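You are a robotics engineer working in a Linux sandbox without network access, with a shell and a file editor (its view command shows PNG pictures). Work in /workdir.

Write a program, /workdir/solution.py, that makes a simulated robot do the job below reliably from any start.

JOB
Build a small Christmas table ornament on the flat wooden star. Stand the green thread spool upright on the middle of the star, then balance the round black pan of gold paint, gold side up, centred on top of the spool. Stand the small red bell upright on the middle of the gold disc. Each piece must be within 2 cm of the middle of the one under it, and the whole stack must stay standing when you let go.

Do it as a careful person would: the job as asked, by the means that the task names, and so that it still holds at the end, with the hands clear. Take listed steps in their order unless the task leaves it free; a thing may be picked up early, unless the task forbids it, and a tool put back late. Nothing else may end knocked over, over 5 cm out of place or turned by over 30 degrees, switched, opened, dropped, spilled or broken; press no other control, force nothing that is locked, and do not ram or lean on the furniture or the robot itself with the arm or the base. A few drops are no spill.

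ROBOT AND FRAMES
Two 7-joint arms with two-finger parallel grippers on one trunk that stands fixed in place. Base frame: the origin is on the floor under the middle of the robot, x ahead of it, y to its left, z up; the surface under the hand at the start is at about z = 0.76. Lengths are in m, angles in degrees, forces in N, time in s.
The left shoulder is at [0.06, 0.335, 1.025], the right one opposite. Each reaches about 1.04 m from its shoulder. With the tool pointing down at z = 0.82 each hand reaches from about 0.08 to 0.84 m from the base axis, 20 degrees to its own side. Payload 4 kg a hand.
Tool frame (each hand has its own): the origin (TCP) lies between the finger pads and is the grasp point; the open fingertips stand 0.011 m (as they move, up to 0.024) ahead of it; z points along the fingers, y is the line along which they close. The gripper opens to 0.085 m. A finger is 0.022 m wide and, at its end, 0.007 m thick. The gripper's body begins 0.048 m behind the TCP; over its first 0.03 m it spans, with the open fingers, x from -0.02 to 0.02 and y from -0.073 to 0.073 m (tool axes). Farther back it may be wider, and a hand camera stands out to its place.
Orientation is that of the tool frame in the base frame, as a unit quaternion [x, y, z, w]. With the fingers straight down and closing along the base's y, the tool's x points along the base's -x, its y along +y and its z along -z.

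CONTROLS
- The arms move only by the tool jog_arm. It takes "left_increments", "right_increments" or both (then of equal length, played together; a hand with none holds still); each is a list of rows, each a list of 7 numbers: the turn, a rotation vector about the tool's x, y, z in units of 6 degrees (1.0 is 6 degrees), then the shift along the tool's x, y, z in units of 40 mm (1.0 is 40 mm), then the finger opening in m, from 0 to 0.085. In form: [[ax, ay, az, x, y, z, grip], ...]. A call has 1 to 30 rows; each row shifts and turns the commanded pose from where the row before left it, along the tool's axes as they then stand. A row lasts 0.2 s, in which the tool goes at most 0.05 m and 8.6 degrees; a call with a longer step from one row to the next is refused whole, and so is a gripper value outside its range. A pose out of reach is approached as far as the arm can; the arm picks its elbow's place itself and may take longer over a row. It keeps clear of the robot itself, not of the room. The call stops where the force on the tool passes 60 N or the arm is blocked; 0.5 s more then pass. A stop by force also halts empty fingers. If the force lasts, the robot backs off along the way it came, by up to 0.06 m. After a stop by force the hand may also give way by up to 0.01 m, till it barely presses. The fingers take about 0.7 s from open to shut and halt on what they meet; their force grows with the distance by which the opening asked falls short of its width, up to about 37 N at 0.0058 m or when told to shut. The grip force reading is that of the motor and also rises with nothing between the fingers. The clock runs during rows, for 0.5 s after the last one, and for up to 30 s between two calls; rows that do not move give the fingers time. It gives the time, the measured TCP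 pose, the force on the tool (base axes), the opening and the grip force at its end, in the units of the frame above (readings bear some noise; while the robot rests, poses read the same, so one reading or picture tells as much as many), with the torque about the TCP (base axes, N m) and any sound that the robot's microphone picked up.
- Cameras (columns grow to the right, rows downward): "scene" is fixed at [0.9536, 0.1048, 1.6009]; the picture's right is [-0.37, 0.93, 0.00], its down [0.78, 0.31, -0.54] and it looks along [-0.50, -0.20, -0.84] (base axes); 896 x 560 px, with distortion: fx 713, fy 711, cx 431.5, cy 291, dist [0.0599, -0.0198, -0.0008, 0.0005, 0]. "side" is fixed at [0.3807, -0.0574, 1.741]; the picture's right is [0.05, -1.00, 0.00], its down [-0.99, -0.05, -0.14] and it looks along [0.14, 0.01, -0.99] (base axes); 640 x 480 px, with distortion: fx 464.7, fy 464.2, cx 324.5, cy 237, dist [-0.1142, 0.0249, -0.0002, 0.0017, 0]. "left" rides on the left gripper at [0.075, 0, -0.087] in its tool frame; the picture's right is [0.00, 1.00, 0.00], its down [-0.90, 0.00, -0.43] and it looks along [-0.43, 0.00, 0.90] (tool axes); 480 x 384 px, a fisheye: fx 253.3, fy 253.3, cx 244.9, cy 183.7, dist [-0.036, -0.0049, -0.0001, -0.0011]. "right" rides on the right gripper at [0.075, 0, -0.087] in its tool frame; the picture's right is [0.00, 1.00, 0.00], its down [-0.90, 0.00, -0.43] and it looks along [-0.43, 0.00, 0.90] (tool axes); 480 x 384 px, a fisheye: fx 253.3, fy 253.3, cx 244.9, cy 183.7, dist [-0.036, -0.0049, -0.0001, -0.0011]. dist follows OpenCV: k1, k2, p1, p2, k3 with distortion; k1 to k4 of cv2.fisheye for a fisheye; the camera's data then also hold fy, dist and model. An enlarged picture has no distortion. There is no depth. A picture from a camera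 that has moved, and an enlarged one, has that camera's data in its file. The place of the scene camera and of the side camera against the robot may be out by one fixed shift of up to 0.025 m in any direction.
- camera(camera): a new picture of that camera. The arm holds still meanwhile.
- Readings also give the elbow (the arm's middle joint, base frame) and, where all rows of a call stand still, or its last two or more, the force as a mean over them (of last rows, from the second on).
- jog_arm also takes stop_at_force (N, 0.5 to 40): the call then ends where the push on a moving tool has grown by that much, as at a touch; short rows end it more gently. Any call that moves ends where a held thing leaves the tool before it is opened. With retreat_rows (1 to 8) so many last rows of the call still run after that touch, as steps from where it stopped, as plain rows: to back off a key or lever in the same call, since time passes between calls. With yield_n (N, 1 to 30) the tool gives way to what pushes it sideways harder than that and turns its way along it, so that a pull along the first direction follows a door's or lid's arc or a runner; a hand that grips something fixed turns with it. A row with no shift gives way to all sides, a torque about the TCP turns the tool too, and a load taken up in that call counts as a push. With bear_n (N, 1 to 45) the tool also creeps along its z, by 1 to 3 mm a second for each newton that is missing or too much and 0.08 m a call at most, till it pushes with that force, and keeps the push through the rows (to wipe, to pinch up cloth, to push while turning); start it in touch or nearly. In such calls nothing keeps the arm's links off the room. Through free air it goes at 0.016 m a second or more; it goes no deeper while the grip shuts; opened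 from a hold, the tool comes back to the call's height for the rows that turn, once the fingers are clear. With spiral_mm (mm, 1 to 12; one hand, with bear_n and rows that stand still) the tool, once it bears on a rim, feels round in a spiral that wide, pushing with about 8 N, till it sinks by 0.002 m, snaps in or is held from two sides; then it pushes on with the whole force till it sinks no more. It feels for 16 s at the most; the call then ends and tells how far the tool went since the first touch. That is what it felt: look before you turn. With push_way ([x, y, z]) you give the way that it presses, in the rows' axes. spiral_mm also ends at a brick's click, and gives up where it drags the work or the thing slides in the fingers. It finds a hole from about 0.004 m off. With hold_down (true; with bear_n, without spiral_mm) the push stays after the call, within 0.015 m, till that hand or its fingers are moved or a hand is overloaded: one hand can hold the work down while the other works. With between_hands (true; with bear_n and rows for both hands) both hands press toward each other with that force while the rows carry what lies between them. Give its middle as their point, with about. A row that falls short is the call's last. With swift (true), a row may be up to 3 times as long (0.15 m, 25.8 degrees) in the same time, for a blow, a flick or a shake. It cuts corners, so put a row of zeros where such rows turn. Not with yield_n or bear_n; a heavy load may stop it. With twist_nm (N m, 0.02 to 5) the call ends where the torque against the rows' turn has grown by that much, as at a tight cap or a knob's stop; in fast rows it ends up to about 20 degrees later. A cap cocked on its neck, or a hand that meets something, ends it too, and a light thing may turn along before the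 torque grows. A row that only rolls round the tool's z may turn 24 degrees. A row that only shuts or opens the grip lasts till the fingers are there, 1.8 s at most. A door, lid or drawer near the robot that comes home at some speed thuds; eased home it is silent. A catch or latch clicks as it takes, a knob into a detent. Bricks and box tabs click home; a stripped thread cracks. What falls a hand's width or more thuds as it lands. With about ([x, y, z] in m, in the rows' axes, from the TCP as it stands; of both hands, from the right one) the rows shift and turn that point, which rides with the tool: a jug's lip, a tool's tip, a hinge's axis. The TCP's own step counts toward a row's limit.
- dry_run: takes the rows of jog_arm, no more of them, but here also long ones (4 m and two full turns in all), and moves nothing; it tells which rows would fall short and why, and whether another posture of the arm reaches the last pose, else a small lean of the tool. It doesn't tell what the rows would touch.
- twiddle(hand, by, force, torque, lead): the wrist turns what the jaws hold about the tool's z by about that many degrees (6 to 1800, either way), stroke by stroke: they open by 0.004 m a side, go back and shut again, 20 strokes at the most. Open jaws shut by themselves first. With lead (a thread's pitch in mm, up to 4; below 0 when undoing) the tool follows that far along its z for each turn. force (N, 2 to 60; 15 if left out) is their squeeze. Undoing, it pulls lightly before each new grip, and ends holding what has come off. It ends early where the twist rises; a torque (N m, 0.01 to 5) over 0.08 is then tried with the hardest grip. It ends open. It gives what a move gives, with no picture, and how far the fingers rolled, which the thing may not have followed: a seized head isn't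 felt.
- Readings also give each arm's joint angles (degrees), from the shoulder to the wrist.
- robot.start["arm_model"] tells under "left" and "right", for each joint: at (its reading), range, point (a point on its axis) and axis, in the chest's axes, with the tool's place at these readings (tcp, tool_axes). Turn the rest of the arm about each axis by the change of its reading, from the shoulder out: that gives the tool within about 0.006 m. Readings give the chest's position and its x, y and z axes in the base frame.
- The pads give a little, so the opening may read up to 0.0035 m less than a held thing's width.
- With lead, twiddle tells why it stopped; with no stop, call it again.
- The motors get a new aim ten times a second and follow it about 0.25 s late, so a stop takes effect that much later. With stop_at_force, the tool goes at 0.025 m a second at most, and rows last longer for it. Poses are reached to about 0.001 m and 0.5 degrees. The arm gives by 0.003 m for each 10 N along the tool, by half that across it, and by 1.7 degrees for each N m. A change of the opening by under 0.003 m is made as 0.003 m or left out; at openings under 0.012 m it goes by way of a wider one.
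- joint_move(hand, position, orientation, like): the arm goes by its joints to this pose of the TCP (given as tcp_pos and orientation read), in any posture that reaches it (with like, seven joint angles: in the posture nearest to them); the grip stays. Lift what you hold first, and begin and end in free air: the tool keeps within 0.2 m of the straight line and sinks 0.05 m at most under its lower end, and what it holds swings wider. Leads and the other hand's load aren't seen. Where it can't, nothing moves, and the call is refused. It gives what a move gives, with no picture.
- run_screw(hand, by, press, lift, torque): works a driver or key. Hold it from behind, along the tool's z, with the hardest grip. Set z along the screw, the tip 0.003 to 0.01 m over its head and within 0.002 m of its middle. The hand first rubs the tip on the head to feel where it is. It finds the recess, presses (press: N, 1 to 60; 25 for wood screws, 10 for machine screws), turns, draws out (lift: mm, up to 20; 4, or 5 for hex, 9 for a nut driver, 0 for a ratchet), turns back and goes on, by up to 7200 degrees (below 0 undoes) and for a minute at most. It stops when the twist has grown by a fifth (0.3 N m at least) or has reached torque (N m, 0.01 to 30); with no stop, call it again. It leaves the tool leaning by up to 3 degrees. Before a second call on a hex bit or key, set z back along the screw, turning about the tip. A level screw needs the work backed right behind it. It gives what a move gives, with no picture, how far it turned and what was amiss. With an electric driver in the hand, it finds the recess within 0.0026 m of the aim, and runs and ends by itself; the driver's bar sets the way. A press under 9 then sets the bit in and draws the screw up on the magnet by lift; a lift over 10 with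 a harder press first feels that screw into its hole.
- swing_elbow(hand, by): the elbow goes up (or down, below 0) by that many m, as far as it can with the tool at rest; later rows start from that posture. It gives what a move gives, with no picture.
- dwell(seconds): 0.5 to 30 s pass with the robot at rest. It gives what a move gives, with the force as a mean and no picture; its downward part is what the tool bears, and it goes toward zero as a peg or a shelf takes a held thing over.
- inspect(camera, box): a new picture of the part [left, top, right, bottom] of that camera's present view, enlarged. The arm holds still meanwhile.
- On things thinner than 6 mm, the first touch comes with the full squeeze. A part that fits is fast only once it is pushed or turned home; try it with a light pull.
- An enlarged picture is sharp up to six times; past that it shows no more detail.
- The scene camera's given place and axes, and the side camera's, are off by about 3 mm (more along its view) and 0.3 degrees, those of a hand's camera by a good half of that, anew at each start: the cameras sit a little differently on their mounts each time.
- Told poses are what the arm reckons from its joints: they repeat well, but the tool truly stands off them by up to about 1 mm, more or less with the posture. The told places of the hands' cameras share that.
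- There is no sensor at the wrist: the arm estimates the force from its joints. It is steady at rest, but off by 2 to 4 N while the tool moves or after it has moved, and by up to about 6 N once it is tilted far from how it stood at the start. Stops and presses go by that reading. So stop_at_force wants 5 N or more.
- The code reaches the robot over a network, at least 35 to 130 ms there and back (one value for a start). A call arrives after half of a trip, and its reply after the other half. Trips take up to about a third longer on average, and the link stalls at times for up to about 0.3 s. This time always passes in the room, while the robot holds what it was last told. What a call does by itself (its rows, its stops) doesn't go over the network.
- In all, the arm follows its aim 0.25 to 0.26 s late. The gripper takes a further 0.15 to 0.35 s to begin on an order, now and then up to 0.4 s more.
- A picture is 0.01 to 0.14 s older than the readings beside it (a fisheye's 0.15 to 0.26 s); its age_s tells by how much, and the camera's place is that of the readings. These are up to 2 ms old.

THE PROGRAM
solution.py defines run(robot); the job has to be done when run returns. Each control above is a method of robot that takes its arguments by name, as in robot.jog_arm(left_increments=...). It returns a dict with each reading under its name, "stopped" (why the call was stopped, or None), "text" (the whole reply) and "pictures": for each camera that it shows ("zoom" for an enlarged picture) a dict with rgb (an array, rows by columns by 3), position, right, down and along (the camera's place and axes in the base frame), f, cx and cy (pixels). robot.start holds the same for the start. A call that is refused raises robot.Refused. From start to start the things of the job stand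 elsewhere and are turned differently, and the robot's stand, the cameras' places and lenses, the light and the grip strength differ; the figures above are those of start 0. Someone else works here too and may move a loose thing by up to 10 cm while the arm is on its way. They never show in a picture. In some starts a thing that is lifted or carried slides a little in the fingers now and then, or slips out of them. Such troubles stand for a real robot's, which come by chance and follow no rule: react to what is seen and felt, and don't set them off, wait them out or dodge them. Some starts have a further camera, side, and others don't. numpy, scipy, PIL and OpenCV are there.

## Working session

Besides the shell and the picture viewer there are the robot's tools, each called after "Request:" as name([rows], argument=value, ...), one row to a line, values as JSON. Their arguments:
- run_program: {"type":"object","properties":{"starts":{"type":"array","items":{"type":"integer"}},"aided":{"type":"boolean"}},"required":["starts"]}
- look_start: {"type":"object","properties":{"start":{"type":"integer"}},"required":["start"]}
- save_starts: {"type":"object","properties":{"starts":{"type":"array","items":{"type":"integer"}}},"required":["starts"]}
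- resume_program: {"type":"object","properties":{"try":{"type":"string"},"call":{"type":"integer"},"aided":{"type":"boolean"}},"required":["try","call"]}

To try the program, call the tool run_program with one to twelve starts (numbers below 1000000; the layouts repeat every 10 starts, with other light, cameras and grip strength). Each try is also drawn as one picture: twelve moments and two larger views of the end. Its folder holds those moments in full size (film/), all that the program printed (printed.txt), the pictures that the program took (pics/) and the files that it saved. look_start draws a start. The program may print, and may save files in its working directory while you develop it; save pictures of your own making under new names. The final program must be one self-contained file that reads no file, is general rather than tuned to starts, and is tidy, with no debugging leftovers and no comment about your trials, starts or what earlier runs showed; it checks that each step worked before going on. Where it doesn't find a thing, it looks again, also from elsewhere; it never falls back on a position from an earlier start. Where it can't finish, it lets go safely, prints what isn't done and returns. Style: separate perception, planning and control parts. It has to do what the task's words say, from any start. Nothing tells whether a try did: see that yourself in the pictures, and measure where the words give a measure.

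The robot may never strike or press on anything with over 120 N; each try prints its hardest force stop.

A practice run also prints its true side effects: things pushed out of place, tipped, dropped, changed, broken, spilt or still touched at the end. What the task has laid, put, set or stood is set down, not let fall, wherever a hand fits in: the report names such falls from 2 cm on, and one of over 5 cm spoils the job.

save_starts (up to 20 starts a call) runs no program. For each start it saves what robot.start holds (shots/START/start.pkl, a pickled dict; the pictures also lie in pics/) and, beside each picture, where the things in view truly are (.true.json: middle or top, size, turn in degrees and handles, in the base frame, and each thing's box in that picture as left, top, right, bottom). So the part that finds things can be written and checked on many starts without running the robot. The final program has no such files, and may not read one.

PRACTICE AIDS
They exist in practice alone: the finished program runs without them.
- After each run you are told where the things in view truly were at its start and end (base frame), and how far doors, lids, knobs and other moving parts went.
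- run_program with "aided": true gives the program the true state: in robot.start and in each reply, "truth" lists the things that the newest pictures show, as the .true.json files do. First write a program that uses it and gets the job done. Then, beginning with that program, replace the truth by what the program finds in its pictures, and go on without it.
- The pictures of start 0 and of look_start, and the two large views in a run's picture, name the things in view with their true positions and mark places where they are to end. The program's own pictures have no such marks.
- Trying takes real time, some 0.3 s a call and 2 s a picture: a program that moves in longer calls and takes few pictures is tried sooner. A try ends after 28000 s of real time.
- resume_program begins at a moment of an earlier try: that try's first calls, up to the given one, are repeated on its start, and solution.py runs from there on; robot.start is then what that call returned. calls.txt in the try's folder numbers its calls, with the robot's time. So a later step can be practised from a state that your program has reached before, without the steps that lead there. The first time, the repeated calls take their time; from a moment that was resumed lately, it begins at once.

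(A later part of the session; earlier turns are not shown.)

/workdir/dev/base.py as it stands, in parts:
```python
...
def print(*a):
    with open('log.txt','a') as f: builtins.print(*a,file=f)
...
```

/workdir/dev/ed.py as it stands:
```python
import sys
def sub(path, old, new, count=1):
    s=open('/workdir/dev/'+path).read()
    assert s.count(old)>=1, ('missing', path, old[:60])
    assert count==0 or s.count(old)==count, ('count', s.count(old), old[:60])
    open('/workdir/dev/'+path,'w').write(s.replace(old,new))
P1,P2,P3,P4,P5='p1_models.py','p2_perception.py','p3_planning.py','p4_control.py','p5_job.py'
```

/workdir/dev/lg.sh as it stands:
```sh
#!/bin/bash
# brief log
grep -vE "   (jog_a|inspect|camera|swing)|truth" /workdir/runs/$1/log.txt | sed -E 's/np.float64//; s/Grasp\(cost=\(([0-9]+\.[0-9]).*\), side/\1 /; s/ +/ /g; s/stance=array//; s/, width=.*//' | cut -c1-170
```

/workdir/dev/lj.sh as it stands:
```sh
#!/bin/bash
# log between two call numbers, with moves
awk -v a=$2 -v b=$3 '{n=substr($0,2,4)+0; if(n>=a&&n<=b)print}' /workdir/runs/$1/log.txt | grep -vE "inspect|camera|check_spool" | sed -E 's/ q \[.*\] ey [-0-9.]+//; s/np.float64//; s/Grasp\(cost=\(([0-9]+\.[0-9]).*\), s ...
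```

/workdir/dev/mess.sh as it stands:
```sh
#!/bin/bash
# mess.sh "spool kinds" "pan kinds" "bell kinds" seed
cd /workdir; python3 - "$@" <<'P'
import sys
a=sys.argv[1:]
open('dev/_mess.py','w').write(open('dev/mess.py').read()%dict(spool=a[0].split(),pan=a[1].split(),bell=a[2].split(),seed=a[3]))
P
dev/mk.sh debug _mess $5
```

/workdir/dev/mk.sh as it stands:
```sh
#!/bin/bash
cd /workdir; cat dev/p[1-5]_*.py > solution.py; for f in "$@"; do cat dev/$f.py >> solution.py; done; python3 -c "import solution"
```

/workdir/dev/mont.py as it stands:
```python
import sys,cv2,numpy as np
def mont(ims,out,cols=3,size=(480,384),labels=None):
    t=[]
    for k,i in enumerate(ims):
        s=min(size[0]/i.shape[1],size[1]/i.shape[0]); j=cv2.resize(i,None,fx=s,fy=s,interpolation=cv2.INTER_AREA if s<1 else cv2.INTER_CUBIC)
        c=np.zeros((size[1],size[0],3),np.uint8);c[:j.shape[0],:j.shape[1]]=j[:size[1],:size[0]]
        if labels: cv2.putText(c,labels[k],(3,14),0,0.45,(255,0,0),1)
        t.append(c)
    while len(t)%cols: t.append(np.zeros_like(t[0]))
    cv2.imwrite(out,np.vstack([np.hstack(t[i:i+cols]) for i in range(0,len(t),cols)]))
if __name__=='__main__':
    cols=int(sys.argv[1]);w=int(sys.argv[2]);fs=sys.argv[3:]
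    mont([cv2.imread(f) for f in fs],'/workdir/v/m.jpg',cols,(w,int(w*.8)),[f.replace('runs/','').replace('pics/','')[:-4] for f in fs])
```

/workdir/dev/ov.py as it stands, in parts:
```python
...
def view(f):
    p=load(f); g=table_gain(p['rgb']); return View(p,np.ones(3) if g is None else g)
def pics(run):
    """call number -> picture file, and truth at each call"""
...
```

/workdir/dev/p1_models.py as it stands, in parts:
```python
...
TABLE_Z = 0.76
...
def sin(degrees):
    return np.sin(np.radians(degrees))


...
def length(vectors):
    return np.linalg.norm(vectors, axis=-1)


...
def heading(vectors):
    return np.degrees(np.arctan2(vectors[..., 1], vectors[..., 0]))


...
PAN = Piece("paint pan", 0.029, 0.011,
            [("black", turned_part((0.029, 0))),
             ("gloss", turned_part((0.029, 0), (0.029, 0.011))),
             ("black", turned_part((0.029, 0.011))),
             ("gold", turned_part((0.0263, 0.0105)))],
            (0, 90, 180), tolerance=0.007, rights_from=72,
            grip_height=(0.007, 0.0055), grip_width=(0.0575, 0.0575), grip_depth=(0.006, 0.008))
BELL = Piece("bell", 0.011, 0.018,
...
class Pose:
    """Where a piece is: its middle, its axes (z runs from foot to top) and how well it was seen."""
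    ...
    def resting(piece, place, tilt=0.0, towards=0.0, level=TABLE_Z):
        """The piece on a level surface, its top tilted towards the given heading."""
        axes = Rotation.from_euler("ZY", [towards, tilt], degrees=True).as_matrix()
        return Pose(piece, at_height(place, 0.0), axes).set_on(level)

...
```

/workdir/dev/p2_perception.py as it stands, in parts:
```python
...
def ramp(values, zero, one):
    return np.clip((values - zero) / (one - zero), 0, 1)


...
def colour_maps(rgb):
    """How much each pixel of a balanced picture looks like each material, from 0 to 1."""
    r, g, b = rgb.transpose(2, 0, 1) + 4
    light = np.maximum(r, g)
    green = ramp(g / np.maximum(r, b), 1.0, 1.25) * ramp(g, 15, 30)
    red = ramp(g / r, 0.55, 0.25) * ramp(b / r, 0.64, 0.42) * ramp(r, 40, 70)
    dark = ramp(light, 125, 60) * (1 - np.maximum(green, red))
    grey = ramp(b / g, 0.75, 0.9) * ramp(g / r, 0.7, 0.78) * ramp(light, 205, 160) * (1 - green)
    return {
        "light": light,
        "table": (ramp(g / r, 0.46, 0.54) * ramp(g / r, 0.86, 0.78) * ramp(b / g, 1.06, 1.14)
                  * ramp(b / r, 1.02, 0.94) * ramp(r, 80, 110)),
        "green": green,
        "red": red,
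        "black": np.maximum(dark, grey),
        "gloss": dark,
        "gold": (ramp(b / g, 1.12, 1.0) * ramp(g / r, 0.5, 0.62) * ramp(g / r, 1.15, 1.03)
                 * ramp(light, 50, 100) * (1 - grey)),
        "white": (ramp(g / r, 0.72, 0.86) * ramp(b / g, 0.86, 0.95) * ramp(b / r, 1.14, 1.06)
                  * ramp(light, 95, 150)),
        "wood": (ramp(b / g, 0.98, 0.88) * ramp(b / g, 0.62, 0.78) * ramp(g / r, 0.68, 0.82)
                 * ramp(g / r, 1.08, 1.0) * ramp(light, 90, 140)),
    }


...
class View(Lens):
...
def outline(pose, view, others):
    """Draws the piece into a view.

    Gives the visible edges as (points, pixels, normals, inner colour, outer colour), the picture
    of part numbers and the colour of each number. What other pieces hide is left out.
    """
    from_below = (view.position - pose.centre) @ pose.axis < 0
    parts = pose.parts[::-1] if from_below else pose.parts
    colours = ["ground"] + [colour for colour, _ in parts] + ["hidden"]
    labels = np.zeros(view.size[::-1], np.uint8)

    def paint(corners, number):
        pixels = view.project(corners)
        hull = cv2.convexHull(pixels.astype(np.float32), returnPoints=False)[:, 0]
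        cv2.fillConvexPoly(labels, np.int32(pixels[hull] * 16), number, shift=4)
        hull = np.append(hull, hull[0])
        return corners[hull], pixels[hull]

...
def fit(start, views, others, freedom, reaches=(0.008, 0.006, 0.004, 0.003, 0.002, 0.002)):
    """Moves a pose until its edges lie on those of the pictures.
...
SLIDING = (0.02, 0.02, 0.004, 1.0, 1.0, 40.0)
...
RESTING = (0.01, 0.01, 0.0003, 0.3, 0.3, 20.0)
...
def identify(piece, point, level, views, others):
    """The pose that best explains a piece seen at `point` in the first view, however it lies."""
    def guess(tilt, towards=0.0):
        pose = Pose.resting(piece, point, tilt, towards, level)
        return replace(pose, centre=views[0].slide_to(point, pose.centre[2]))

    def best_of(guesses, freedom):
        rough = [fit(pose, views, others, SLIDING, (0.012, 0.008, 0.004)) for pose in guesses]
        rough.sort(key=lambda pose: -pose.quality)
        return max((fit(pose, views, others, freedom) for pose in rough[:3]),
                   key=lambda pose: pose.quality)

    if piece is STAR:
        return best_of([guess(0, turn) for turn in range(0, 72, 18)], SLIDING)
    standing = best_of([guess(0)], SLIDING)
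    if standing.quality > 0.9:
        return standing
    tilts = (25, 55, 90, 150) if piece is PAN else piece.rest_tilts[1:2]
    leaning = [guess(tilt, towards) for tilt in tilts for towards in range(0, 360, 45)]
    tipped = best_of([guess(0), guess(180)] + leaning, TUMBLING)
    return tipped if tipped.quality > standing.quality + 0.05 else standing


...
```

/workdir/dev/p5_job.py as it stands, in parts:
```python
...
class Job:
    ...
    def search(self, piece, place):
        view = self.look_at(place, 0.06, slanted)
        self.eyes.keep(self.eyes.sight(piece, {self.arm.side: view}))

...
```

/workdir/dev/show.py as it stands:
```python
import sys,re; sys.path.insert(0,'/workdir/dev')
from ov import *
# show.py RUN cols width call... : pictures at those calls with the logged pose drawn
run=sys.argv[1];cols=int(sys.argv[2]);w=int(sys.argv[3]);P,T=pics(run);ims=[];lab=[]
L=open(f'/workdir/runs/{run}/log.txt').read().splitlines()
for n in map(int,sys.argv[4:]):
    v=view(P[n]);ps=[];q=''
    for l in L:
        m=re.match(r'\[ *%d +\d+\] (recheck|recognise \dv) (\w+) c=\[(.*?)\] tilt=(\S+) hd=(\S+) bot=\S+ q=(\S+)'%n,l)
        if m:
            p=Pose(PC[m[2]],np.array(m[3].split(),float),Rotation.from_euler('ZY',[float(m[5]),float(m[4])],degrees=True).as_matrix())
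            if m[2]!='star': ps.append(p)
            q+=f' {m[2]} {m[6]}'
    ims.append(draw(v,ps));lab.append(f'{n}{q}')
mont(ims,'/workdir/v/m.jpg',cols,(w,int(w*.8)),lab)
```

Request:
run_program(starts=[18,16], aided=true)

```text
start 18: the program ran to its end; ended at 130 s after 99 calls; force stops 0; side effects: gold paint tipped; gold paint was dropped, not set down; picture: runs/017_start18/film.png
truly, at the start (base frame, m): thread spool middle [0.719, -0.18, 0.781], turned -63.0 degrees; wooden star middle [0.597, -0.217, 0.763], turned 157.0 degrees; gold paint pan middle [0.408, 0.019, 0.765], turned 0.0 degrees; bell ornament middle [0.679, -0.032, 0.769], turned 152.0 degrees; gift tag middle [0.665, -0.355, 0.76], its own corners [[0.624, -0.32, 0.76], [0.617, -0.379, 0.76], [0.706, -0.39, 0.76], [0.713, -0.331, 0.76]], 100% lying open; gift tag middle [0.67, -0.26, 0.76], its own corners [[0.623, -0.234, 0.76], [0.628, -0.294, 0.76], [0.717, -0.286, 0.76], [0.712, -0.226, 0.76]], 100% lying open; ink pad lid middle [0.674, -0.48, 0.777], turned to -0.0 degrees (shut 0.0, open 150.0); ink pad middle [0.675, -0.48, 0.767], turned -90.0 degrees; star stamp middle [0.79, -0.38, 0.79], turned -98.0 degrees; paper burnisher middle [0.702, -0.135, 0.763], turned -4.0 degrees; creasing pen middle [0.71, -0.074, 0.765], turned 6.0 degrees; glue stick cap middle [0.85, -0.17, 0.831], turned -90.0 degrees; glue stick middle [0.85, -0.17, 0.797], turned -90.0 degrees; eraser middle [0.835, -0.085, 0.765], turned -70.0 degrees
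truly, at the end (base frame, m): thread spool middle [0.601, -0.216, 0.786], turned -27.0 degrees; wooden star middle [0.597, -0.217, 0.762], turned 157.0 degrees; gold paint pan middle [0.473, 0.072, 0.765], turned -163.0 degrees; bell ornament middle [0.679, -0.032, 0.769], turned 152.0 degrees; gift tag middle [0.665, -0.355, 0.76], its own corners [[0.624, -0.32, 0.76], [0.617, -0.379, 0.76], [0.706, -0.39, 0.76], [0.713, -0.331, 0.76]], 100% lying open; gift tag middle [0.67, -0.26, 0.76], its own corners [[0.623, -0.234, 0.76], [0.627, -0.294, 0.76], [0.717, -0.287, 0.76], [0.712, -0.227, 0.76]], 100% lying open; ink pad lid middle [0.674, -0.48, 0.777], turned to -0.0 degrees (shut 0.0, open 150.0); ink pad middle [0.675, -0.48, 0.767], turned -90.0 degrees; bonbon charm middle [0.704, 0.39, 0.763], turned -117.0 degrees
truly, parts that move: ink pad lid turns from 0 (shut) to 150 (open) degrees: -0 at the start, -0 to -0 on the way, -0 at the end
Looking again: the thread spool slipped out of the fingers
Looking again: the paint pan slipped out of the fingers
Giving up: no hand can grasp the paint pan where it lies
Not done: standing the paint pan on the thread spool
Not done: standing the bell on the paint pan

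start 16: the program ran to its end; ended at 145 s after 111 calls; force stops 0; side effects: gold paint tipped; gold paint was dropped, not set down; picture: runs/017_start16/film.png
truly, at the start (base frame, m): thread spool middle [0.736, -0.152, 0.781], turned -4.0 degrees; wooden star middle [0.658, 0.239, 0.763], turned -90.0 degrees; gold paint pan middle [0.505, -0.037, 0.765], turned 30.0 degrees; bell ornament middle [0.527, -0.194, 0.769], turned 135.0 degrees; gift tag middle [0.715, -0.305, 0.76], its own corners [[0.674, -0.27, 0.76], [0.667, -0.329, 0.76], [0.756, -0.34, 0.76], [0.763, -0.281, 0.76]], 100% lying open; gift tag middle [0.72, -0.21, 0.76], its own corners [[0.673, -0.184, 0.76], [0.678, -0.244, 0.76], [0.767, -0.236, 0.76], [0.762, -0.176, 0.76]], 100% lying open; ink pad lid middle [0.724, -0.43, 0.777], turned to -0.0 degrees (shut 0.0, open 150.0); ink pad middle [0.725, -0.43, 0.767], turned -90.0 degrees; creasing pen middle [0.76, -0.024, 0.765], turned 6.0 degrees; paper burnisher middle [0.752, -0.085, 0.763], turned -4.0 degrees
truly, at the end (base frame, m): thread spool middle [0.652, 0.238, 0.787], turned 70.0 degrees; wooden star middle [0.658, 0.239, 0.763], turned -90.0 degrees; gold paint pan middle [0.497, -0.023, 0.765], turned 128.0 degrees; bell ornament middle [0.527, -0.194, 0.769], turned 135.0 degrees
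truly, parts that move: ink pad lid turns from 0 (shut) to 150 (open) degrees: -0 at the start, -0 to -0 on the way, -0 at the end
Looking again: the paint pan slipped out of the fingers
Looking again: the paint pan does not show between the fingers
Giving up: no hand can grasp the paint pan where it lies
Not done: standing the paint pan on the thread spool
Not done: standing the bell on the paint pan
```

```bash
cd /workdir; for r in 017_start18 017_start16; do grep -E "truth pan" runs/$r/log.txt | tail -4; dev/lg.sh $r | sed -n '/DROP/,$p' | grep -E "pan|PRINT" | cut -c1-150; done; dev/lj.sh 017_start18 25 29
```

```text
[ 75   102]       truth pan [0.483, 0.083, 0.811] 40
[ 76   105]       truth pan [0.501, 0.101, 0.821] 107
[ 77   106]       truth pan [0.501, 0.101, 0.83] 113
[ 78   107]       truth pan [0.473, 0.072, 0.765] 180
[ 73 98] DROP flip paint pan
[ 78 107] PRINT Looking again: the paint pan slipped out of the fingers
[ 91 116] recognise 1v pan c=[0.4644 0.0809 0.7554] tilt=165 hd=150 bot=0.7427 q=0.93 err=[-8.6 8.9 -9.6] ttilt=180 (0.4s)
[ 91 116] grasp paint pan cost=inf None None (0.4s)
[ 97 123] recognise 2v pan c=[0.4739 0.0722 0.7623] tilt=171 hd=-162 bot=0.7523 q=0.91 err=[ 0.9 0.2 -2.7] ttilt=180 (0.9s)
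[ 97 123] grasp paint pan cost=inf None None (0.2s)
[ 97 123] PRINT Giving up: no hand can grasp the paint pan where it lies
[ 97 123] PRINT Not done: standing the paint pan on the thread spool
[ 97 123] PRINT Not done: standing the bell on the paint pan
[ 63    88]       truth pan [0.527, -0.046, 0.845] 40
[ 64    91]       truth pan [0.54, -0.056, 0.818] 107
[ 65    92]       truth pan [0.541, -0.056, 0.828] 113
[ 66    93]       truth pan [0.497, -0.023, 0.765] 180
[ 61 84] DROP flip paint pan
[ 66 93] PRINT Looking again: the paint pan slipped out of the fingers
[ 79 103] recognise 1v pan c=[ 0.4896 -0.0397 0.7617] tilt=180 hd=135 bot=0.7560 q=0.95 err=[ -7.4 -16.7 -3.3] ttilt=180 (0.5s)
[ 79 103] grasp paint pan cost=inf None None (0.4s)
[ 85 110] recognise 2v pan c=[ 0.4969 -0.0243 0.7637] tilt=169 hd=129 bot=0.7526 q=0.86 err=[-0.1 -1.3 -1.3] ttilt=180 (1.1s)
[ 85 110] grasp paint pan cost=61.0 right [ 0.4942 -0.021 0.7837 129.1064 -35. ] (0.4s)
[ 92 123] recheck pan c=[ 0.488 -0.0173 0.7711] tilt=169 hd=118 bot=0.7601 q=0.22 err=[-9. 5.7 6.1] ttilt=180 moved=[-8.9 7. 0. ] (0.0s)
[ 92 123] PRINT Looking again: the paint pan does not show between the fingers
[104 133] recognise 1v pan c=[ 0.4899 -0.0396 0.7619] tilt=180 hd=-178 bot=0.7562 q=0.96 err=[ -7.1 -16.6 -3.1] ttilt=180 (0.3s)
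[104 133] grasp paint pan cost=inf None None (0.4s)
[110 140] recognise 2v pan c=[ 0.4976 -0.0222 0.7615] tilt=168 hd=-119 bot=0.7502 q=0.89 err=[ 0.6 0.8 -3.5] ttilt=180 (1.0s)
[110 140] grasp paint pan cost=inf None None (0.4s)
[110 140] PRINT Giving up: no hand can grasp the paint pan where it lies
[110 140] PRINT Not done: standing the paint pan on the thread spool
[110 140] PRINT Not done: standing the bell on the paint pan
[ 25 34] jog_a r 2 [0.7194, -0.1791, 0.8062] w 0.0271 15.1 Fz -0.4 
[ 25 34] carry n=14 from [ 0.7194 -0.1791] to [ 0.5632 -0.257 0.8362 8.8124 -0.1936] clear=[105 105 85 65 45 45 45] (0.0s)
[ 26 35] jog_a r 12 [0.7189, -0.1792, 0.9001] w 0.0236 0.1 Fz 0.0 @5 the held thing left the tool; the commanded 
[ 26 35] truth spool [0.703, -0.248, 0.774] 90
[ 26 35] PRINT Looking again: the thread spool slipped out of the fingers
[ 27 36] jog_a r 2 [0.719, -0.1791, 0.9005] w 0.0456 0.1 Fz 0.0 
```

```bash
cd /workdir; python3 dev/mont.py 4 330 $(ls runs/017_start18/pics/*.png | sort -t/ -k4 -n | tail -4) $(ls runs/017_start16/pics/*.png | sort -t/ -k4 -n| tail -4)
```

```text
(no output)
```

View /workdir/v/m.jpg

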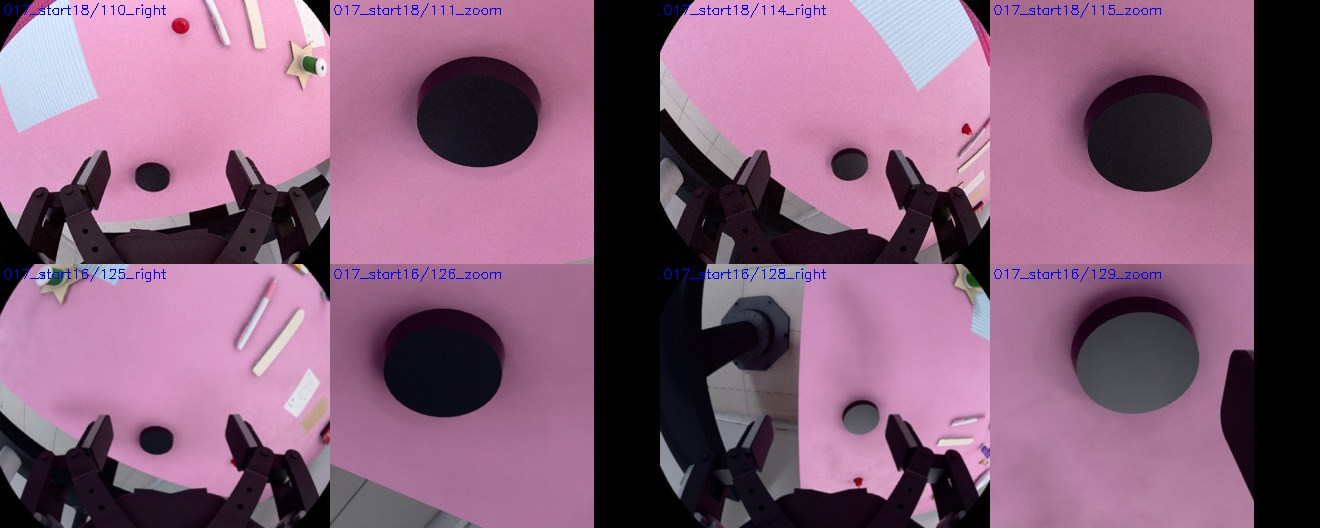

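```bash
cd /workdir/dev; python3 - <<'E'
from ed import *
sub(P1,"grip_height=(0.007, 0.0055)","grip_height=(0.007, 0.004)")
sub(P2,"""    standing = best_of([guess(0)], SLIDING)
""","""    standing = best_of([guess(0), guess(180)] if piece is PAN else [guess(0)], SLIDING)
""")
E
cd ..; cat > /tmp/a.py <<'E'
import sys; sys.path.insert(0,'/workdir/dev')
from ov import *
for run,ns in(('017_start18',(91,)),('017_start18',(94,97)),('017_start16',(82,85)),('017_start16',(107,110)),('017_start16',(92,))):
    P,T=pics(run);vs=[view(P[n]) for n in ns];tr=T[ns[-1]]['pan'][0]
    p=identify(PAN,tr+[.005,-.004,0],TABLE_Z,vs,[])
    print([P[n][-12:] for n in ns],(p.centre-tr).round(4),round(p.tilt),round(p.quality,2))
    p=fit(Pose.resting(PAN,tr,180),vs,[],SLIDING if len(ns)>1 else RESTING);print('    ',(p.centre-tr).round(4),round(p.tilt),round(p.quality,2))
E
python3 /tmp/a.py
```

```text
['108_zoom.png'] [-0.0075  0.0081 -0.0049] 179 0.93
     [-0.0045  0.0058  0.0004] 180 0.89
['111_zoom.png', '115_zoom.png'] [ 0.0005  0.0001 -0.0015] 178 0.97
     [ 0.0005  0.0001 -0.0014] 179 0.97
['097_zoom.png', '101_zoom.png'] [-0.0002 -0.0007  0.0002] 178 0.96
     [-0.0002 -0.0007  0.0003] 179 0.96
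['126_zoom.png', '129_zoom.png'] [-0.0001  0.0007 -0.0018] 178 0.93
     [-0.0002  0.0006 -0.0016] 179 0.93
['109_zoom.png'] [ 0.0005  0.0005 -0.0026] 177 0.92
     [-0.0012  0.003  -0.0001] 180 0.79
```

```bash
cd /workdir; dev/mess.sh "" "flip late" "" 4
```

```text
(no output)
```

Request:
run_program(starts=[18,11,17], aided=true)

```text
start 18: the program ran to its end; ended at 451 s after 372 calls; force stops 0; side effects: none; picture: runs/018_start18/film.png
truly, at the start (base frame, m): thread spool middle [0.719, -0.18, 0.781], turned -63.0 degrees; wooden star middle [0.597, -0.217, 0.763], turned 157.0 degrees; gold paint pan middle [0.408, 0.019, 0.765], turned 0.0 degrees; bell ornament middle [0.679, -0.032, 0.769], turned 152.0 degrees; gift tag middle [0.665, -0.355, 0.76], its own corners [[0.624, -0.32, 0.76], [0.617, -0.379, 0.76], [0.706, -0.39, 0.76], [0.713, -0.331, 0.76]], 100% lying open; gift tag middle [0.67, -0.26, 0.76], its own corners [[0.623, -0.234, 0.76], [0.628, -0.294, 0.76], [0.717, -0.286, 0.76], [0.712, -0.226, 0.76]], 100% lying open; ink pad lid middle [0.674, -0.48, 0.777], turned to -0.0 degrees (shut 0.0, open 150.0); ink pad middle [0.675, -0.48, 0.767], turned -90.0 degrees; star stamp middle [0.79, -0.38, 0.79], turned -98.0 degrees; paper burnisher middle [0.702, -0.135, 0.763], turned -4.0 degrees; creasing pen middle [0.71, -0.074, 0.765], turned 6.0 degrees; glue stick cap middle [0.85, -0.17, 0.831], turned -90.0 degrees; glue stick middle [0.85, -0.17, 0.797], turned -90.0 degrees; eraser middle [0.835, -0.085, 0.765], turned -70.0 degrees
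truly, at the end (base frame, m): thread spool middle [0.598, -0.213, 0.786], turned 70.0 degrees; wooden star middle [0.595, -0.218, 0.762], turned 158.0 degrees; gold paint pan middle [0.599, -0.214, 0.813], turned -29.0 degrees; bell ornament middle [0.598, -0.215, 0.828], turned 91.0 degrees; gift tag middle [0.665, -0.355, 0.76], its own corners [[0.624, -0.32, 0.76], [0.617, -0.379, 0.76], [0.706, -0.39, 0.76], [0.713, -0.331, 0.76]], 100% lying open; gift tag middle [0.67, -0.261, 0.76], its own corners [[0.623, -0.235, 0.76], [0.628, -0.295, 0.76], [0.718, -0.286, 0.76], [0.712, -0.227, 0.76]], 100% lying open; ink pad lid middle [0.674, -0.48, 0.777], turned to -0.0 degrees (shut 0.0, open 150.0); ink pad middle [0.675, -0.48, 0.767], turned -90.0 degrees; bonbon charm middle [0.704, 0.39, 0.763], turned -117.0 degrees
truly, parts that move: ink pad lid turns from 0 (shut) to 150 (open) degrees: -0 at the start, -0 to -0 on the way, -0 at the end
Looking again: the paint pan slipped out of the fingers
Looking again: the paint pan slipped out of the fingers
Looking again: the paint pan slipped out of the fingers
Looking again: the paint pan slipped out of the fingers
Looking again: the paint pan does not show between the fingers
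Looking again: the paint pan slipped out of the fingers
The ornament stands.

start 11: the program ran to its end; ended at 353 s after 272 calls; force stops 0; side effects: gold paint tipped; picture: runs/018_start11/film.png
truly, at the start (base frame, m): thread spool middle [0.721, -0.003, 0.781], turned 142.0 degrees; wooden star middle [0.546, -0.217, 0.762], turned 59.0 degrees; gold paint pan middle [0.546, -0.387, 0.765], turned 19.0 degrees; bell ornament middle [0.465, 0.13, 0.769], turned -173.0 degrees; gift tag middle [0.67, -0.26, 0.76], its own corners [[0.623, -0.234, 0.76], [0.628, -0.294, 0.76], [0.717, -0.286, 0.76], [0.712, -0.226, 0.76]], 100% lying open; gift tag middle [0.665, -0.355, 0.76], its own corners [[0.624, -0.32, 0.76], [0.617, -0.379, 0.76], [0.706, -0.39, 0.76], [0.713, -0.331, 0.76]], 100% lying open; paper burnisher middle [0.702, -0.135, 0.763], turned -4.0 degrees; ink pad lid middle [0.674, -0.48, 0.777], turned to -0.0 degrees (shut 0.0, open 150.0); ink pad middle [0.675, -0.48, 0.767], turned -90.0 degrees; creasing pen middle [0.71, -0.074, 0.765], turned 6.0 degrees; star stamp middle [0.79, -0.38, 0.79], turned -98.0 degrees; glue stick cap middle [0.85, -0.17, 0.831], turned -90.0 degrees; glue stick middle [0.85, -0.17, 0.797], turned -90.0 degrees
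truly, at the end (base frame, m): thread spool middle [0.551, -0.219, 0.786], turned 139.0 degrees; wooden star middle [0.546, -0.217, 0.762], turned 59.0 degrees; gold paint pan middle [0.682, -0.397, 0.789], turned -94.0 degrees; bell ornament middle [0.465, 0.13, 0.769], turned -173.0 degrees; gift tag middle [0.665, -0.355, 0.76], its own corners [[0.624, -0.32, 0.76], [0.617, -0.379, 0.76], [0.706, -0.39, 0.76], [0.713, -0.331, 0.76]], 100% lying open; gift tag middle [0.67, -0.26, 0.76], its own corners [[0.623, -0.234, 0.76], [0.628, -0.294, 0.76], [0.717, -0.286, 0.76], [0.712, -0.226, 0.76]], 100% lying open; ink pad lid middle [0.674, -0.48, 0.777], turned to -0.0 degrees (shut 0.0, open 150.0); ink pad middle [0.675, -0.48, 0.767], turned -90.0 degrees; bonbon charm middle [0.704, 0.39, 0.763], turned -117.0 degrees
truly, parts that move: ink pad lid turns from 0 (shut) to 150 (open) degrees: -0 at the start, -0 to -0 on the way, -0 at the end
Looking again: the paint pan slipped out of the fingers
Giving up: the paint pan is nowhere to be seen
Not done: standing the paint pan on the thread spool
Not done: standing the bell on the paint pan

start 17: the program ran to its end; ended at 565 s after 458 calls; force stops 0; side effects: none; picture: runs/018_start17/film.png
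truly, at the start (base frame, m): thread spool middle [0.813, 0.092, 0.781], turned 131.0 degrees; wooden star middle [0.572, 0.197, 0.762], turned 55.0 degrees; gold paint pan middle [0.515, -0.141, 0.765], turned -81.0 degrees; bell ornament middle [0.43, -0.146, 0.769], turned 147.0 degrees; gift tag middle [0.72, -0.21, 0.76], its own corners [[0.673, -0.184, 0.76], [0.678, -0.244, 0.76], [0.767, -0.236, 0.76], [0.762, -0.176, 0.76]], 100% lying open; gift tag middle [0.715, -0.305, 0.76], its own corners [[0.674, -0.27, 0.76], [0.667, -0.329, 0.76], [0.756, -0.34, 0.76], [0.763, -0.281, 0.76]], 100% lying open; paper burnisher middle [0.752, -0.085, 0.763], turned -4.0 degrees; creasing pen middle [0.76, -0.024, 0.765], turned 6.0 degrees; ink pad lid middle [0.724, -0.43, 0.777], turned to -0.0 degrees (shut 0.0, open 150.0); ink pad middle [0.725, -0.43, 0.767], turned -90.0 degrees; star stamp middle [0.84, -0.33, 0.79], turned -98.0 degrees; glue stick cap middle [0.9, -0.12, 0.831], turned -90.0 degrees; glue stick middle [0.9, -0.12, 0.797], turned -90.0 degrees; striped card middle [0.825, 0.255, 0.76], its own corners [[0.675, 0.364, 0.76], [0.673, 0.15, 0.76], [0.97, 0.146, 0.76], [0.972, 0.361, 0.76]], 100% lying open
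truly, at the end (base frame, m): thread spool middle [0.582, 0.194, 0.786], turned -25.0 degrees; wooden star middle [0.573, 0.197, 0.762], turned 55.0 degrees; gold paint pan middle [0.585, 0.195, 0.813], turned -150.0 degrees; bell ornament middle [0.586, 0.195, 0.828], turned -180.0 degrees
truly, parts that move: ink pad lid turns from 0 (shut) to 150 (open) degrees: -0 at the start, -0 to -0 on the way, -0 at the end
Looking again: the thread spool slipped out of the fingers
Looking again: the thread spool slipped out of the fingers
Looking again: the paint pan does not show between the fingers
Looking again: the paint pan slipped out of the fingers
Looking again: the paint pan does not show between the fingers
Looking again: the paint pan slipped out of the fingers
Looking again: the paint pan slipped out of the fingers
Looking again: the paint pan does not show between the fingers
Looking again: the paint pan slipped out of the fingers
Looking again: the paint pan slipped out of the fingers
Looking again: the bell slipped out of the fingers
The ornament stands.
```

```bash
cd /workdir; cat > dev/ls.sh <<'E'
#!/bin/bash
# slips in brief: the grasp, the last moves and where the piece ended
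python3 - "$@" <<'P'
import sys,re
for run in sys.argv[1:]:
    print('==',run);g='';T={};drop='';js=[];rc=''
    for l in open(f'/workdir/runs/{run}/log.txt'):
        l=re.sub(' +',' ',l.strip())
        m=re.search(r'grasp (.*?) cost=(\S+) (\w)\w+ \[(.*)\]',l)
        if m: s=list(map(float,m[4].split()));g=f'{m[3]} lean {s[4]:.0f} from {T.get(m[1].split()[-1])}'
        m=re.search(r'truth (\w+) (.*)',l)
        if m: T[m[1]]=m[2]
        if 'DROP' in l: drop=l.split('DROP')[1].split()[0]
        m=re.search(r'jog_a \w (\d+) (\[.*?\]) w (\S+) (\S+)',l)
        if m: r=re.search(r'in row (\d+)',l);js.append((m[2],float(m[4]),int(r[1]) if r else int(m[1])))
        if 'recheck' in l: rc=l.split('] ',1)[1][8:110]
        if 'PRINT Looking' in l:
            n=l[:l.index(']')+1]
            if 'slipped' in l:
                p=l.split(' slipped')[0].split()[-1];k=len(js)-2
                while js[k][1]>3:k-=1
                print(n,p,drop or 'SLIP',g,'at',js[-1][0],'rows',sum(j[2] for j in js[k+2:]),'F',js[-2][1],'->',T[p]);drop=''
            else: print(n,l.split('again:')[1],rc)
P
E
chmod +x dev/ls.sh; dev/ls.sh 018_start18 018_start17 018_start11; dev/lg.sh 018_start11 | sed -n '/DROP/,$p' | grep -E "1v pan" | awk -F'q=' '{print $2, $1}' | sort -rn | head -8 | cut -c1-150
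```

```text
== 018_start18
[ 58 79] pan flip r lean -45 from [0.408, 0.019, 0.765] 0 at [0.4867, 0.0872, 0.8307] rows 27 F 18.6 -> [0.5, 0.101, 0.791] 113
[ 87 112] pan SLIP r lean -45 from [0.473, 0.074, 0.765] 180 at [0.4869, 0.1228, 0.8293] rows 17 F 18.1 -> [0.491, 0.124, 0.765] 180
[138 173] pan SLIP r lean 0 from [0.433, -0.214, 0.765] 0 at [0.4903, -0.2111, 0.8149] rows 5 F 18.8 -> [0.461, -0.212, 0.765] 0
[167 201] pan late r lean 0 from [0.461, -0.212, 0.765] 0 at [0.5777, -0.2191, 0.8421] rows 11 F 19.0 -> [0.554, -0.225, 0.769] 173
[233 272]  the paint pan does not show between the fingers pan c=[ 0.5547 -0.2263 0.7655] tilt=180 hd=83 bot=0.7599 q=0.35 err=[ 0.7 -1.3 -3.5] ttilt=173 moved=[
[302 366] pan SLIP r lean 0 from [0.515, 0.092, 0.765] 0 at [0.5357, 0.0367, 0.812] rows 5 F 18.5 -> [0.519, 0.073, 0.765] 0
== 018_start17
[ 26 36] spool SLIP l lean 20 from [0.813, 0.092, 0.781] 0 at [0.8071, 0.0924, 0.9096] rows 6 F 10.6 -> [0.785, 0.073, 0.774] 90
[ 49 66] spool SLIP l lean 45 from [0.785, 0.073, 0.774] 90 at [0.6782, 0.0903, 0.8329] rows 12 F 9.5 -> [0.642, 0.089, 0.774] 90
[127 158]  the paint pan does not show between the fingers pan c=[ 0.5134 -0.1438 0.767 ] tilt=0 hd=42 bot=0.7613 q=0.40 err=[-1.6 -2.8 2. ] ttilt=0 moved=[-1.6 
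[157 202] pan flip l lean -45 from [0.515, -0.141, 0.765] 0 at [0.4789, -0.0942, 0.8297] rows 41 F 11.7 -> [0.464, -0.08, 0.765] 180
[182 229]  the paint pan does not show between the fingers pan c=[ 0.4632 -0.0803 0.7658] tilt=180 hd=-84 bot=0.7602 q=0.19 err=[-0.8 -0.3 0.8] ttilt=180 moved=[
[209 260] pan SLIP l lean -45 from [0.464, -0.08, 0.765] 180 at [0.4856, -0.0695, 0.8182] rows 4 F 12.2 -> [0.468, -0.08, 0.765] 180
[237 292] pan SLIP l lean -45 from [0.468, -0.08, 0.765] 180 at [0.4918, -0.0674, 0.8198] rows 5 F 11.7 -> [0.472, -0.08, 0.765] 180
[262 322]  the paint pan does not show between the fingers pan c=[ 0.4698 -0.0813 0.7659] tilt=180 hd=-87 bot=0.7604 q=0.21 err=[-2.2 -1.3 0.9] ttilt=180 moved=[
[289 355] pan SLIP l lean -45 from [0.472, -0.08, 0.765] 180 at [0.4899, -0.07, 0.8604] rows 6 F 11.5 -> [0.474, -0.076, 0.765] 180
[350 438] pan late l lean 0 from [0.543, -0.024, 0.765] 0 at [0.5784, 0.195, 0.8685] rows 18 F 11.2 -> [0.585, 0.195, 0.813] 0
[416 516] bell SLIP r lean 10 from [0.43, -0.146, 0.769] 0 at [0.5256, 0.02, 0.8207] rows 12 F 6.1 -> [0.524, 0.01, 0.769] 0
== 018_start11
[ 62 82] pan flip r lean -45 from [0.546, -0.387, 0.765] 0 at [0.6572, -0.3884, 0.8298] rows 28 F 19.8 -> [0.682, -0.396, 0.789] 91
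0.96 err=[-2. 0.6 2.6] ttilt=90 (0.5s) [ 89 109] recognise 1v pan c=[ 0.68 -0.3964 0.7916] tilt=157 hd=-12 bot=0.7753 
0.81 err=[-36.9 50.3 -12.2] ttilt=90 (1.4s) [133 158] recognise 1v pan c=[ 0.6451 -0.3467 0.7768] tilt=95 hd=-84 bot=0.7474 
0.72 err=[-21.9 454.2 -8.7] ttilt=90 (1.3s) [198 246] recognise 1v pan c=[0.6601 0.0572 0.7803] tilt=160 hd=-61 bot=0.7650 
0.63 err=[305.8 335.9 2.3] ttilt=90 (0.7s) [188 238] recognise 1v pan c=[ 0.9878 -0.0611 0.7913] tilt=54 hd=-3 bot=0.7648 
0.61 err=[-9.9 -6.5 5.9] ttilt=90 (2.0s) [ 77 91] recognise 1v pan c=[ 0.6721 -0.4035 0.7949] tilt=98 hd=-173 bot=0.7655 
0.58 err=[ 4.1 23.5 40.7] ttilt=90 (1.7s) [114 139] recognise 1v pan c=[ 0.6861 -0.3735 0.8297] tilt=98 hd=-176 bot=0.8002 
0.58 err=[ 3.4 22. 39. ] ttilt=90 (1.4s) [ 76 91] recognise 1v pan c=[ 0.6854 -0.375 0.828 ] tilt=98 hd=-175 bot=0.7986 
0.57 err=[-9.4 -5.2 7.4] ttilt=90 (1.8s) [143 175] recognise 1v pan c=[ 0.6726 -0.4022 0.7964] tilt=98 hd=-173 bot=0.7670 
```

```bash
cd /workdir; dev/lg.sh 018_start11 | sed -n '/DROP/,$p' | grep -E "2v pan" | cut -c1-130; python3 - <<'E'
import sys; sys.path.insert(0,'/workdir/dev')
from ov import *
P,T=pics('018_start11');print([(n,P[n][-9:-4]) for n in P if 76<n<100])
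E
```

```text
[ 85 109] recognise 2v pan c=[ 0.6663 -0.4102 0.7796] tilt=147 hd=16 bot=0.7590 q=0.38 err=[-15.7 -13.2 -9.4] ttilt=90 (2.7s)
[ 95 118] recognise 2v pan c=[ 0.6758 -0.3966 0.7856] tilt=164 hd=-44 bot=0.7724 q=0.51 err=[-6.2 0.4 -3.4] ttilt=90 (5.5s)
[110 139] recognise 2v pan c=[ 0.6836 -0.3951 0.7897] tilt=90 hd=177 bot=0.7607 q=0.50 err=[1.6 1.9 0.7] ttilt=90 (3.3s)
[125 158] recognise 2v pan c=[ 0.6796 -0.3867 0.8055] tilt=139 hd=-171 bot=0.7823 q=0.21 err=[-2.4 10.3 16.5] ttilt=90 (1.2s)
[139 175] recognise 2v pan c=[ 0.6464 -0.3544 0.7568] tilt=0 hd=97 bot=0.7510 q=0.24 err=[-35.6 42.6 -32.2] ttilt=90 (1.1s)
[155 194] recognise 2v pan c=[ 0.6667 -0.4103 0.7799] tilt=147 hd=16 bot=0.7595 q=0.39 err=[-15.3 -13.3 -9.1] ttilt=90 (3.6s)
[194 246] recognise 2v pan c=[ 1.0036 -0.0722 0.7755] tilt=148 hd=-155 bot=0.7555 q=0.29 err=[321.6 324.8 -13.5] ttilt=90 (1.2s)
[208 260] recognise 2v pan c=[0.6663 0.0736 0.771 ] tilt=0 hd=176 bot=0.7654 q=0.00 err=[-15.7 470.6 -18. ] ttilt=90 (1.4s)
[226 283] recognise 2v pan c=[ 0.6674 -0.4002 0.7764] tilt=168 hd=-21 bot=0.7648 q=0.47 err=[-14.6 -3.2 -12.6] ttilt=90 (2.7s)
[(77, '_zoom'), (78, '_zoom'), (79, '_zoom'), (81, 'right'), (82, '_zoom'), (84, 'right'), (85, '_zoom'), (86, 'scene'), (87, '_side'), (88, 'right'), (89, '_zoom'), (91, 'right'), (92, '_zoom'), (94, 'right'), (95, '_zoom'), (96, 'scene'), (97, '_side'), (98, 'right'), (99, '_zoom')]
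```

```bash
cd /workdir; python3 dev/show.py 018_start11 5 270 77 82 85 89 92 95 107 110 198 188
```

```text
(no output)
```

View /workdir/v/m.jpg

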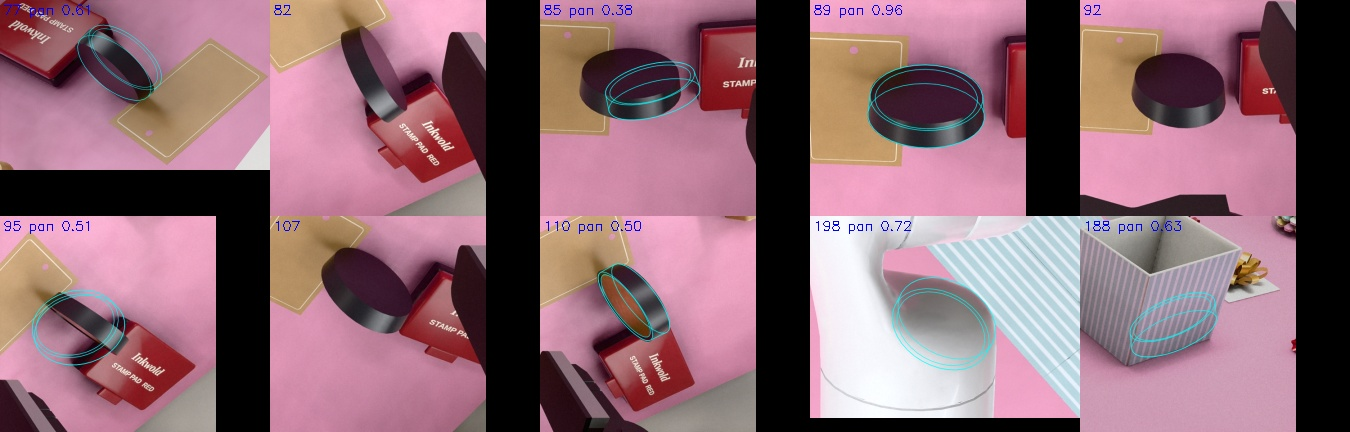

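```bash
cd /workdir/dev; python3 - <<'E'
from ed import *
sub(P2,"""    colours = ["ground"] + [colour for colour, _ in parts] + ["hidden"]
""","""    on_edge = sin(pose.tilt) > 0.6       # a glossy side that faces upward mirrors no table
    colours = ["ground", *("black" if on_edge and colour == "gloss" else colour for colour, _ in parts), "hidden"]
""")
sub(P2,"ramp(g / r, 0.5, 0.62) * ramp(g / r, 1.15, 1.03)","ramp(g / r, 0.38, 0.5) * ramp(g / r, 1.15, 1.03)")
E
cd ..; cat > /tmp/a.py <<'E'
import sys; sys.path.insert(0,'/workdir/dev')
from ov import *
run='018_start11';P,T=pics(run)
rng=np.random.default_rng(0)
for ns in((76,),(77,),(89,),(82,85),(92,95),(107,110),(122,125),(152,155),(223,226)):
    if any(n not in P for n in ns): ns=(max(n for n in P if n<ns[1]-1),ns[1])
    vs=[view(P[n]) for n in ns];tr=T[ns[-1]]['pan'][0];o=[]
    for k in range(4):
        p=identify(PAN,tr+rng.normal(0,.008,3),TABLE_Z,vs,[])
        o.append(f'{length(p.centre-tr)*1000:.0f}mm t{p.tilt:.0f} h{heading(p.axis):.0f} q{p.quality:.2f}')
    print(ns,o)
E
python3 /tmp/a.py; cat dev/t3.py
```

```text
(76,) ['12mm t91 h177 q0.68', '12mm t91 h177 q0.68', '12mm t91 h177 q0.69', '13mm t91 h177 q0.69']
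(77,) ['17mm t83 h164 q0.68', '12mm t91 h177 q0.72', '12mm t91 h177 q0.72', '34mm t179 h-83 q0.23']
(89,) ['1mm t92 h176 q0.93', '3mm t157 h-11 q0.96', '3mm t157 h-11 q0.96', '1mm t92 h176 q0.93']
(82, 85) ['2mm t92 h176 q0.69', '16mm t92 h-157 q0.25', '1mm t92 h177 q0.70', '3mm t92 h175 q0.67']
(92, 95) ['2mm t91 h176 q0.81', '2mm t93 h177 q0.64', '1mm t93 h177 q0.65', '2mm t91 h177 q0.81']
(107, 110) ['25mm t98 h179 q0.36', '2mm t90 h177 q0.86', '2mm t90 h177 q0.86', '9mm t72 h163 q0.35']
(122, 125) ['2mm t90 h177 q0.85', '26mm t97 h179 q0.36', '2mm t90 h177 q0.85', '2mm t90 h177 q0.85']
(152, 155) ['5mm t84 h169 q0.61', '1mm t91 h177 q0.70', '3mm t92 h173 q0.64', '2mm t92 h174 q0.66']
(223, 226) ['3mm t90 h177 q0.81', '16mm t96 h178 q0.43', '3mm t90 h177 q0.81', '15mm t96 h178 q0.44']
from ov import *
import time
for run in sys.argv[2:]:
    P,T=pics(run);k=sys.argv[1];out=[]
    for n,f in P.items():
        if 'zoom' not in f or n>135: continue
        v=view(f);c,t=T[n][k]
        if v.shows(c,PC[k].extent+.012) and c[2]<.815:
            others=[Pose(PC[o],T[n][o][0],np.eye(3)) for o in PC if o!=k and o!='star']
            cand=candidates(PC[k],v,c,.05)
            p=identify(PC[k],c if v.position[2]<1.2 or not cand else cand[0][1],c[2]-PC[k].height/2,[v],others)
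            out.append(f"{n}{'F' if v.position[2]>1.2 else ''}:{p.quality:.2f}/{p.tilt:.0f}/{t:.0f}/{1000*apart(p.centre,c):.0f}")
    print(run,*out)
```

```bash
cd /workdir/dev; python3 t3.py pan 011_start10 011_start14 011_start19 013_start5 013_start2 018_start17 | cut -c1-420; cd ..; python3 dev/t_coarse.py $(seq 0 19) 2>&1 | grep -E "pan" | cut -c1-250;  python3 dev/show.py 018_start17 3 300 127 182 262
```

```text
011_start10 10F:0.93/2/0/20 57:0.92/1/0/4 60:0.94/1/0/3 64:0.91/1/0/2 80:0.80/0/0/4 97:0.82/1/0/3 108:0.75/0/0/3 111:0.82/1/0/4
011_start14 10F:0.93/2/0/20 47:0.93/0/0/2 51:0.94/1/0/3 56:0.92/1/0/1 72:0.83/0/0/2 75:0.90/1/0/3 92:0.89/1/0/2 103:0.82/1/0/2
011_start19 10F:0.92/1/0/12 44:0.87/0/0/3 47:0.95/0/0/4 51:0.86/0/0/4 70:0.94/0/1/4 85:0.94/2/1/2 98:0.88/1/0/3
013_start5 12F:0.94/0/0/23 49:0.95/0/0/1 56:0.94/1/0/2 71:0.96/0/1/3 74:0.98/1/1/5 94:0.95/1/1/6 131:0.96/1/1/2
013_start2 11F:0.95/2/0/15 51:0.96/1/0/1 55:0.95/1/0/1 70:0.95/0/0/1 73:0.97/1/0/4 101:0.96/0/0/2 119:0.94/1/0/1 130:0.95/0/0/1
018_start17 11F:0.92/1/0/17 117:0.93/1/0/2 121:0.95/1/0/3 127:0.45/63/0/41
paint pan ('scene',) true [0.69 0.87 1.   1.  ] false [0.35 0.63 0.77] wrong first 0 20 []
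paint pan ('side',) true [0.  0.6 1.  1. ] false [0.53 0.74 0.79] wrong first 3 20 [(13, 0.6, 0.74, (1.12, -0.04)), (14, 0.59, 0.79, (1.12, 0.01)), (19, 0.0, 0.61, (0.2, -0.7))]
paint pan ('left', 'right') true [0.   0.4  0.91 1.  ] false [0.39 0.58 0.79] wrong first 8 40 []
```

View /workdir/v/m.jpg

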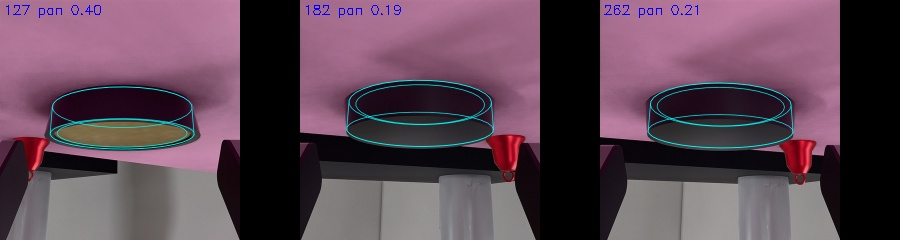

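```bash
cd /workdir; dev/mess.sh "late" "late late" "late late" 5
```

```text
(no output)
```

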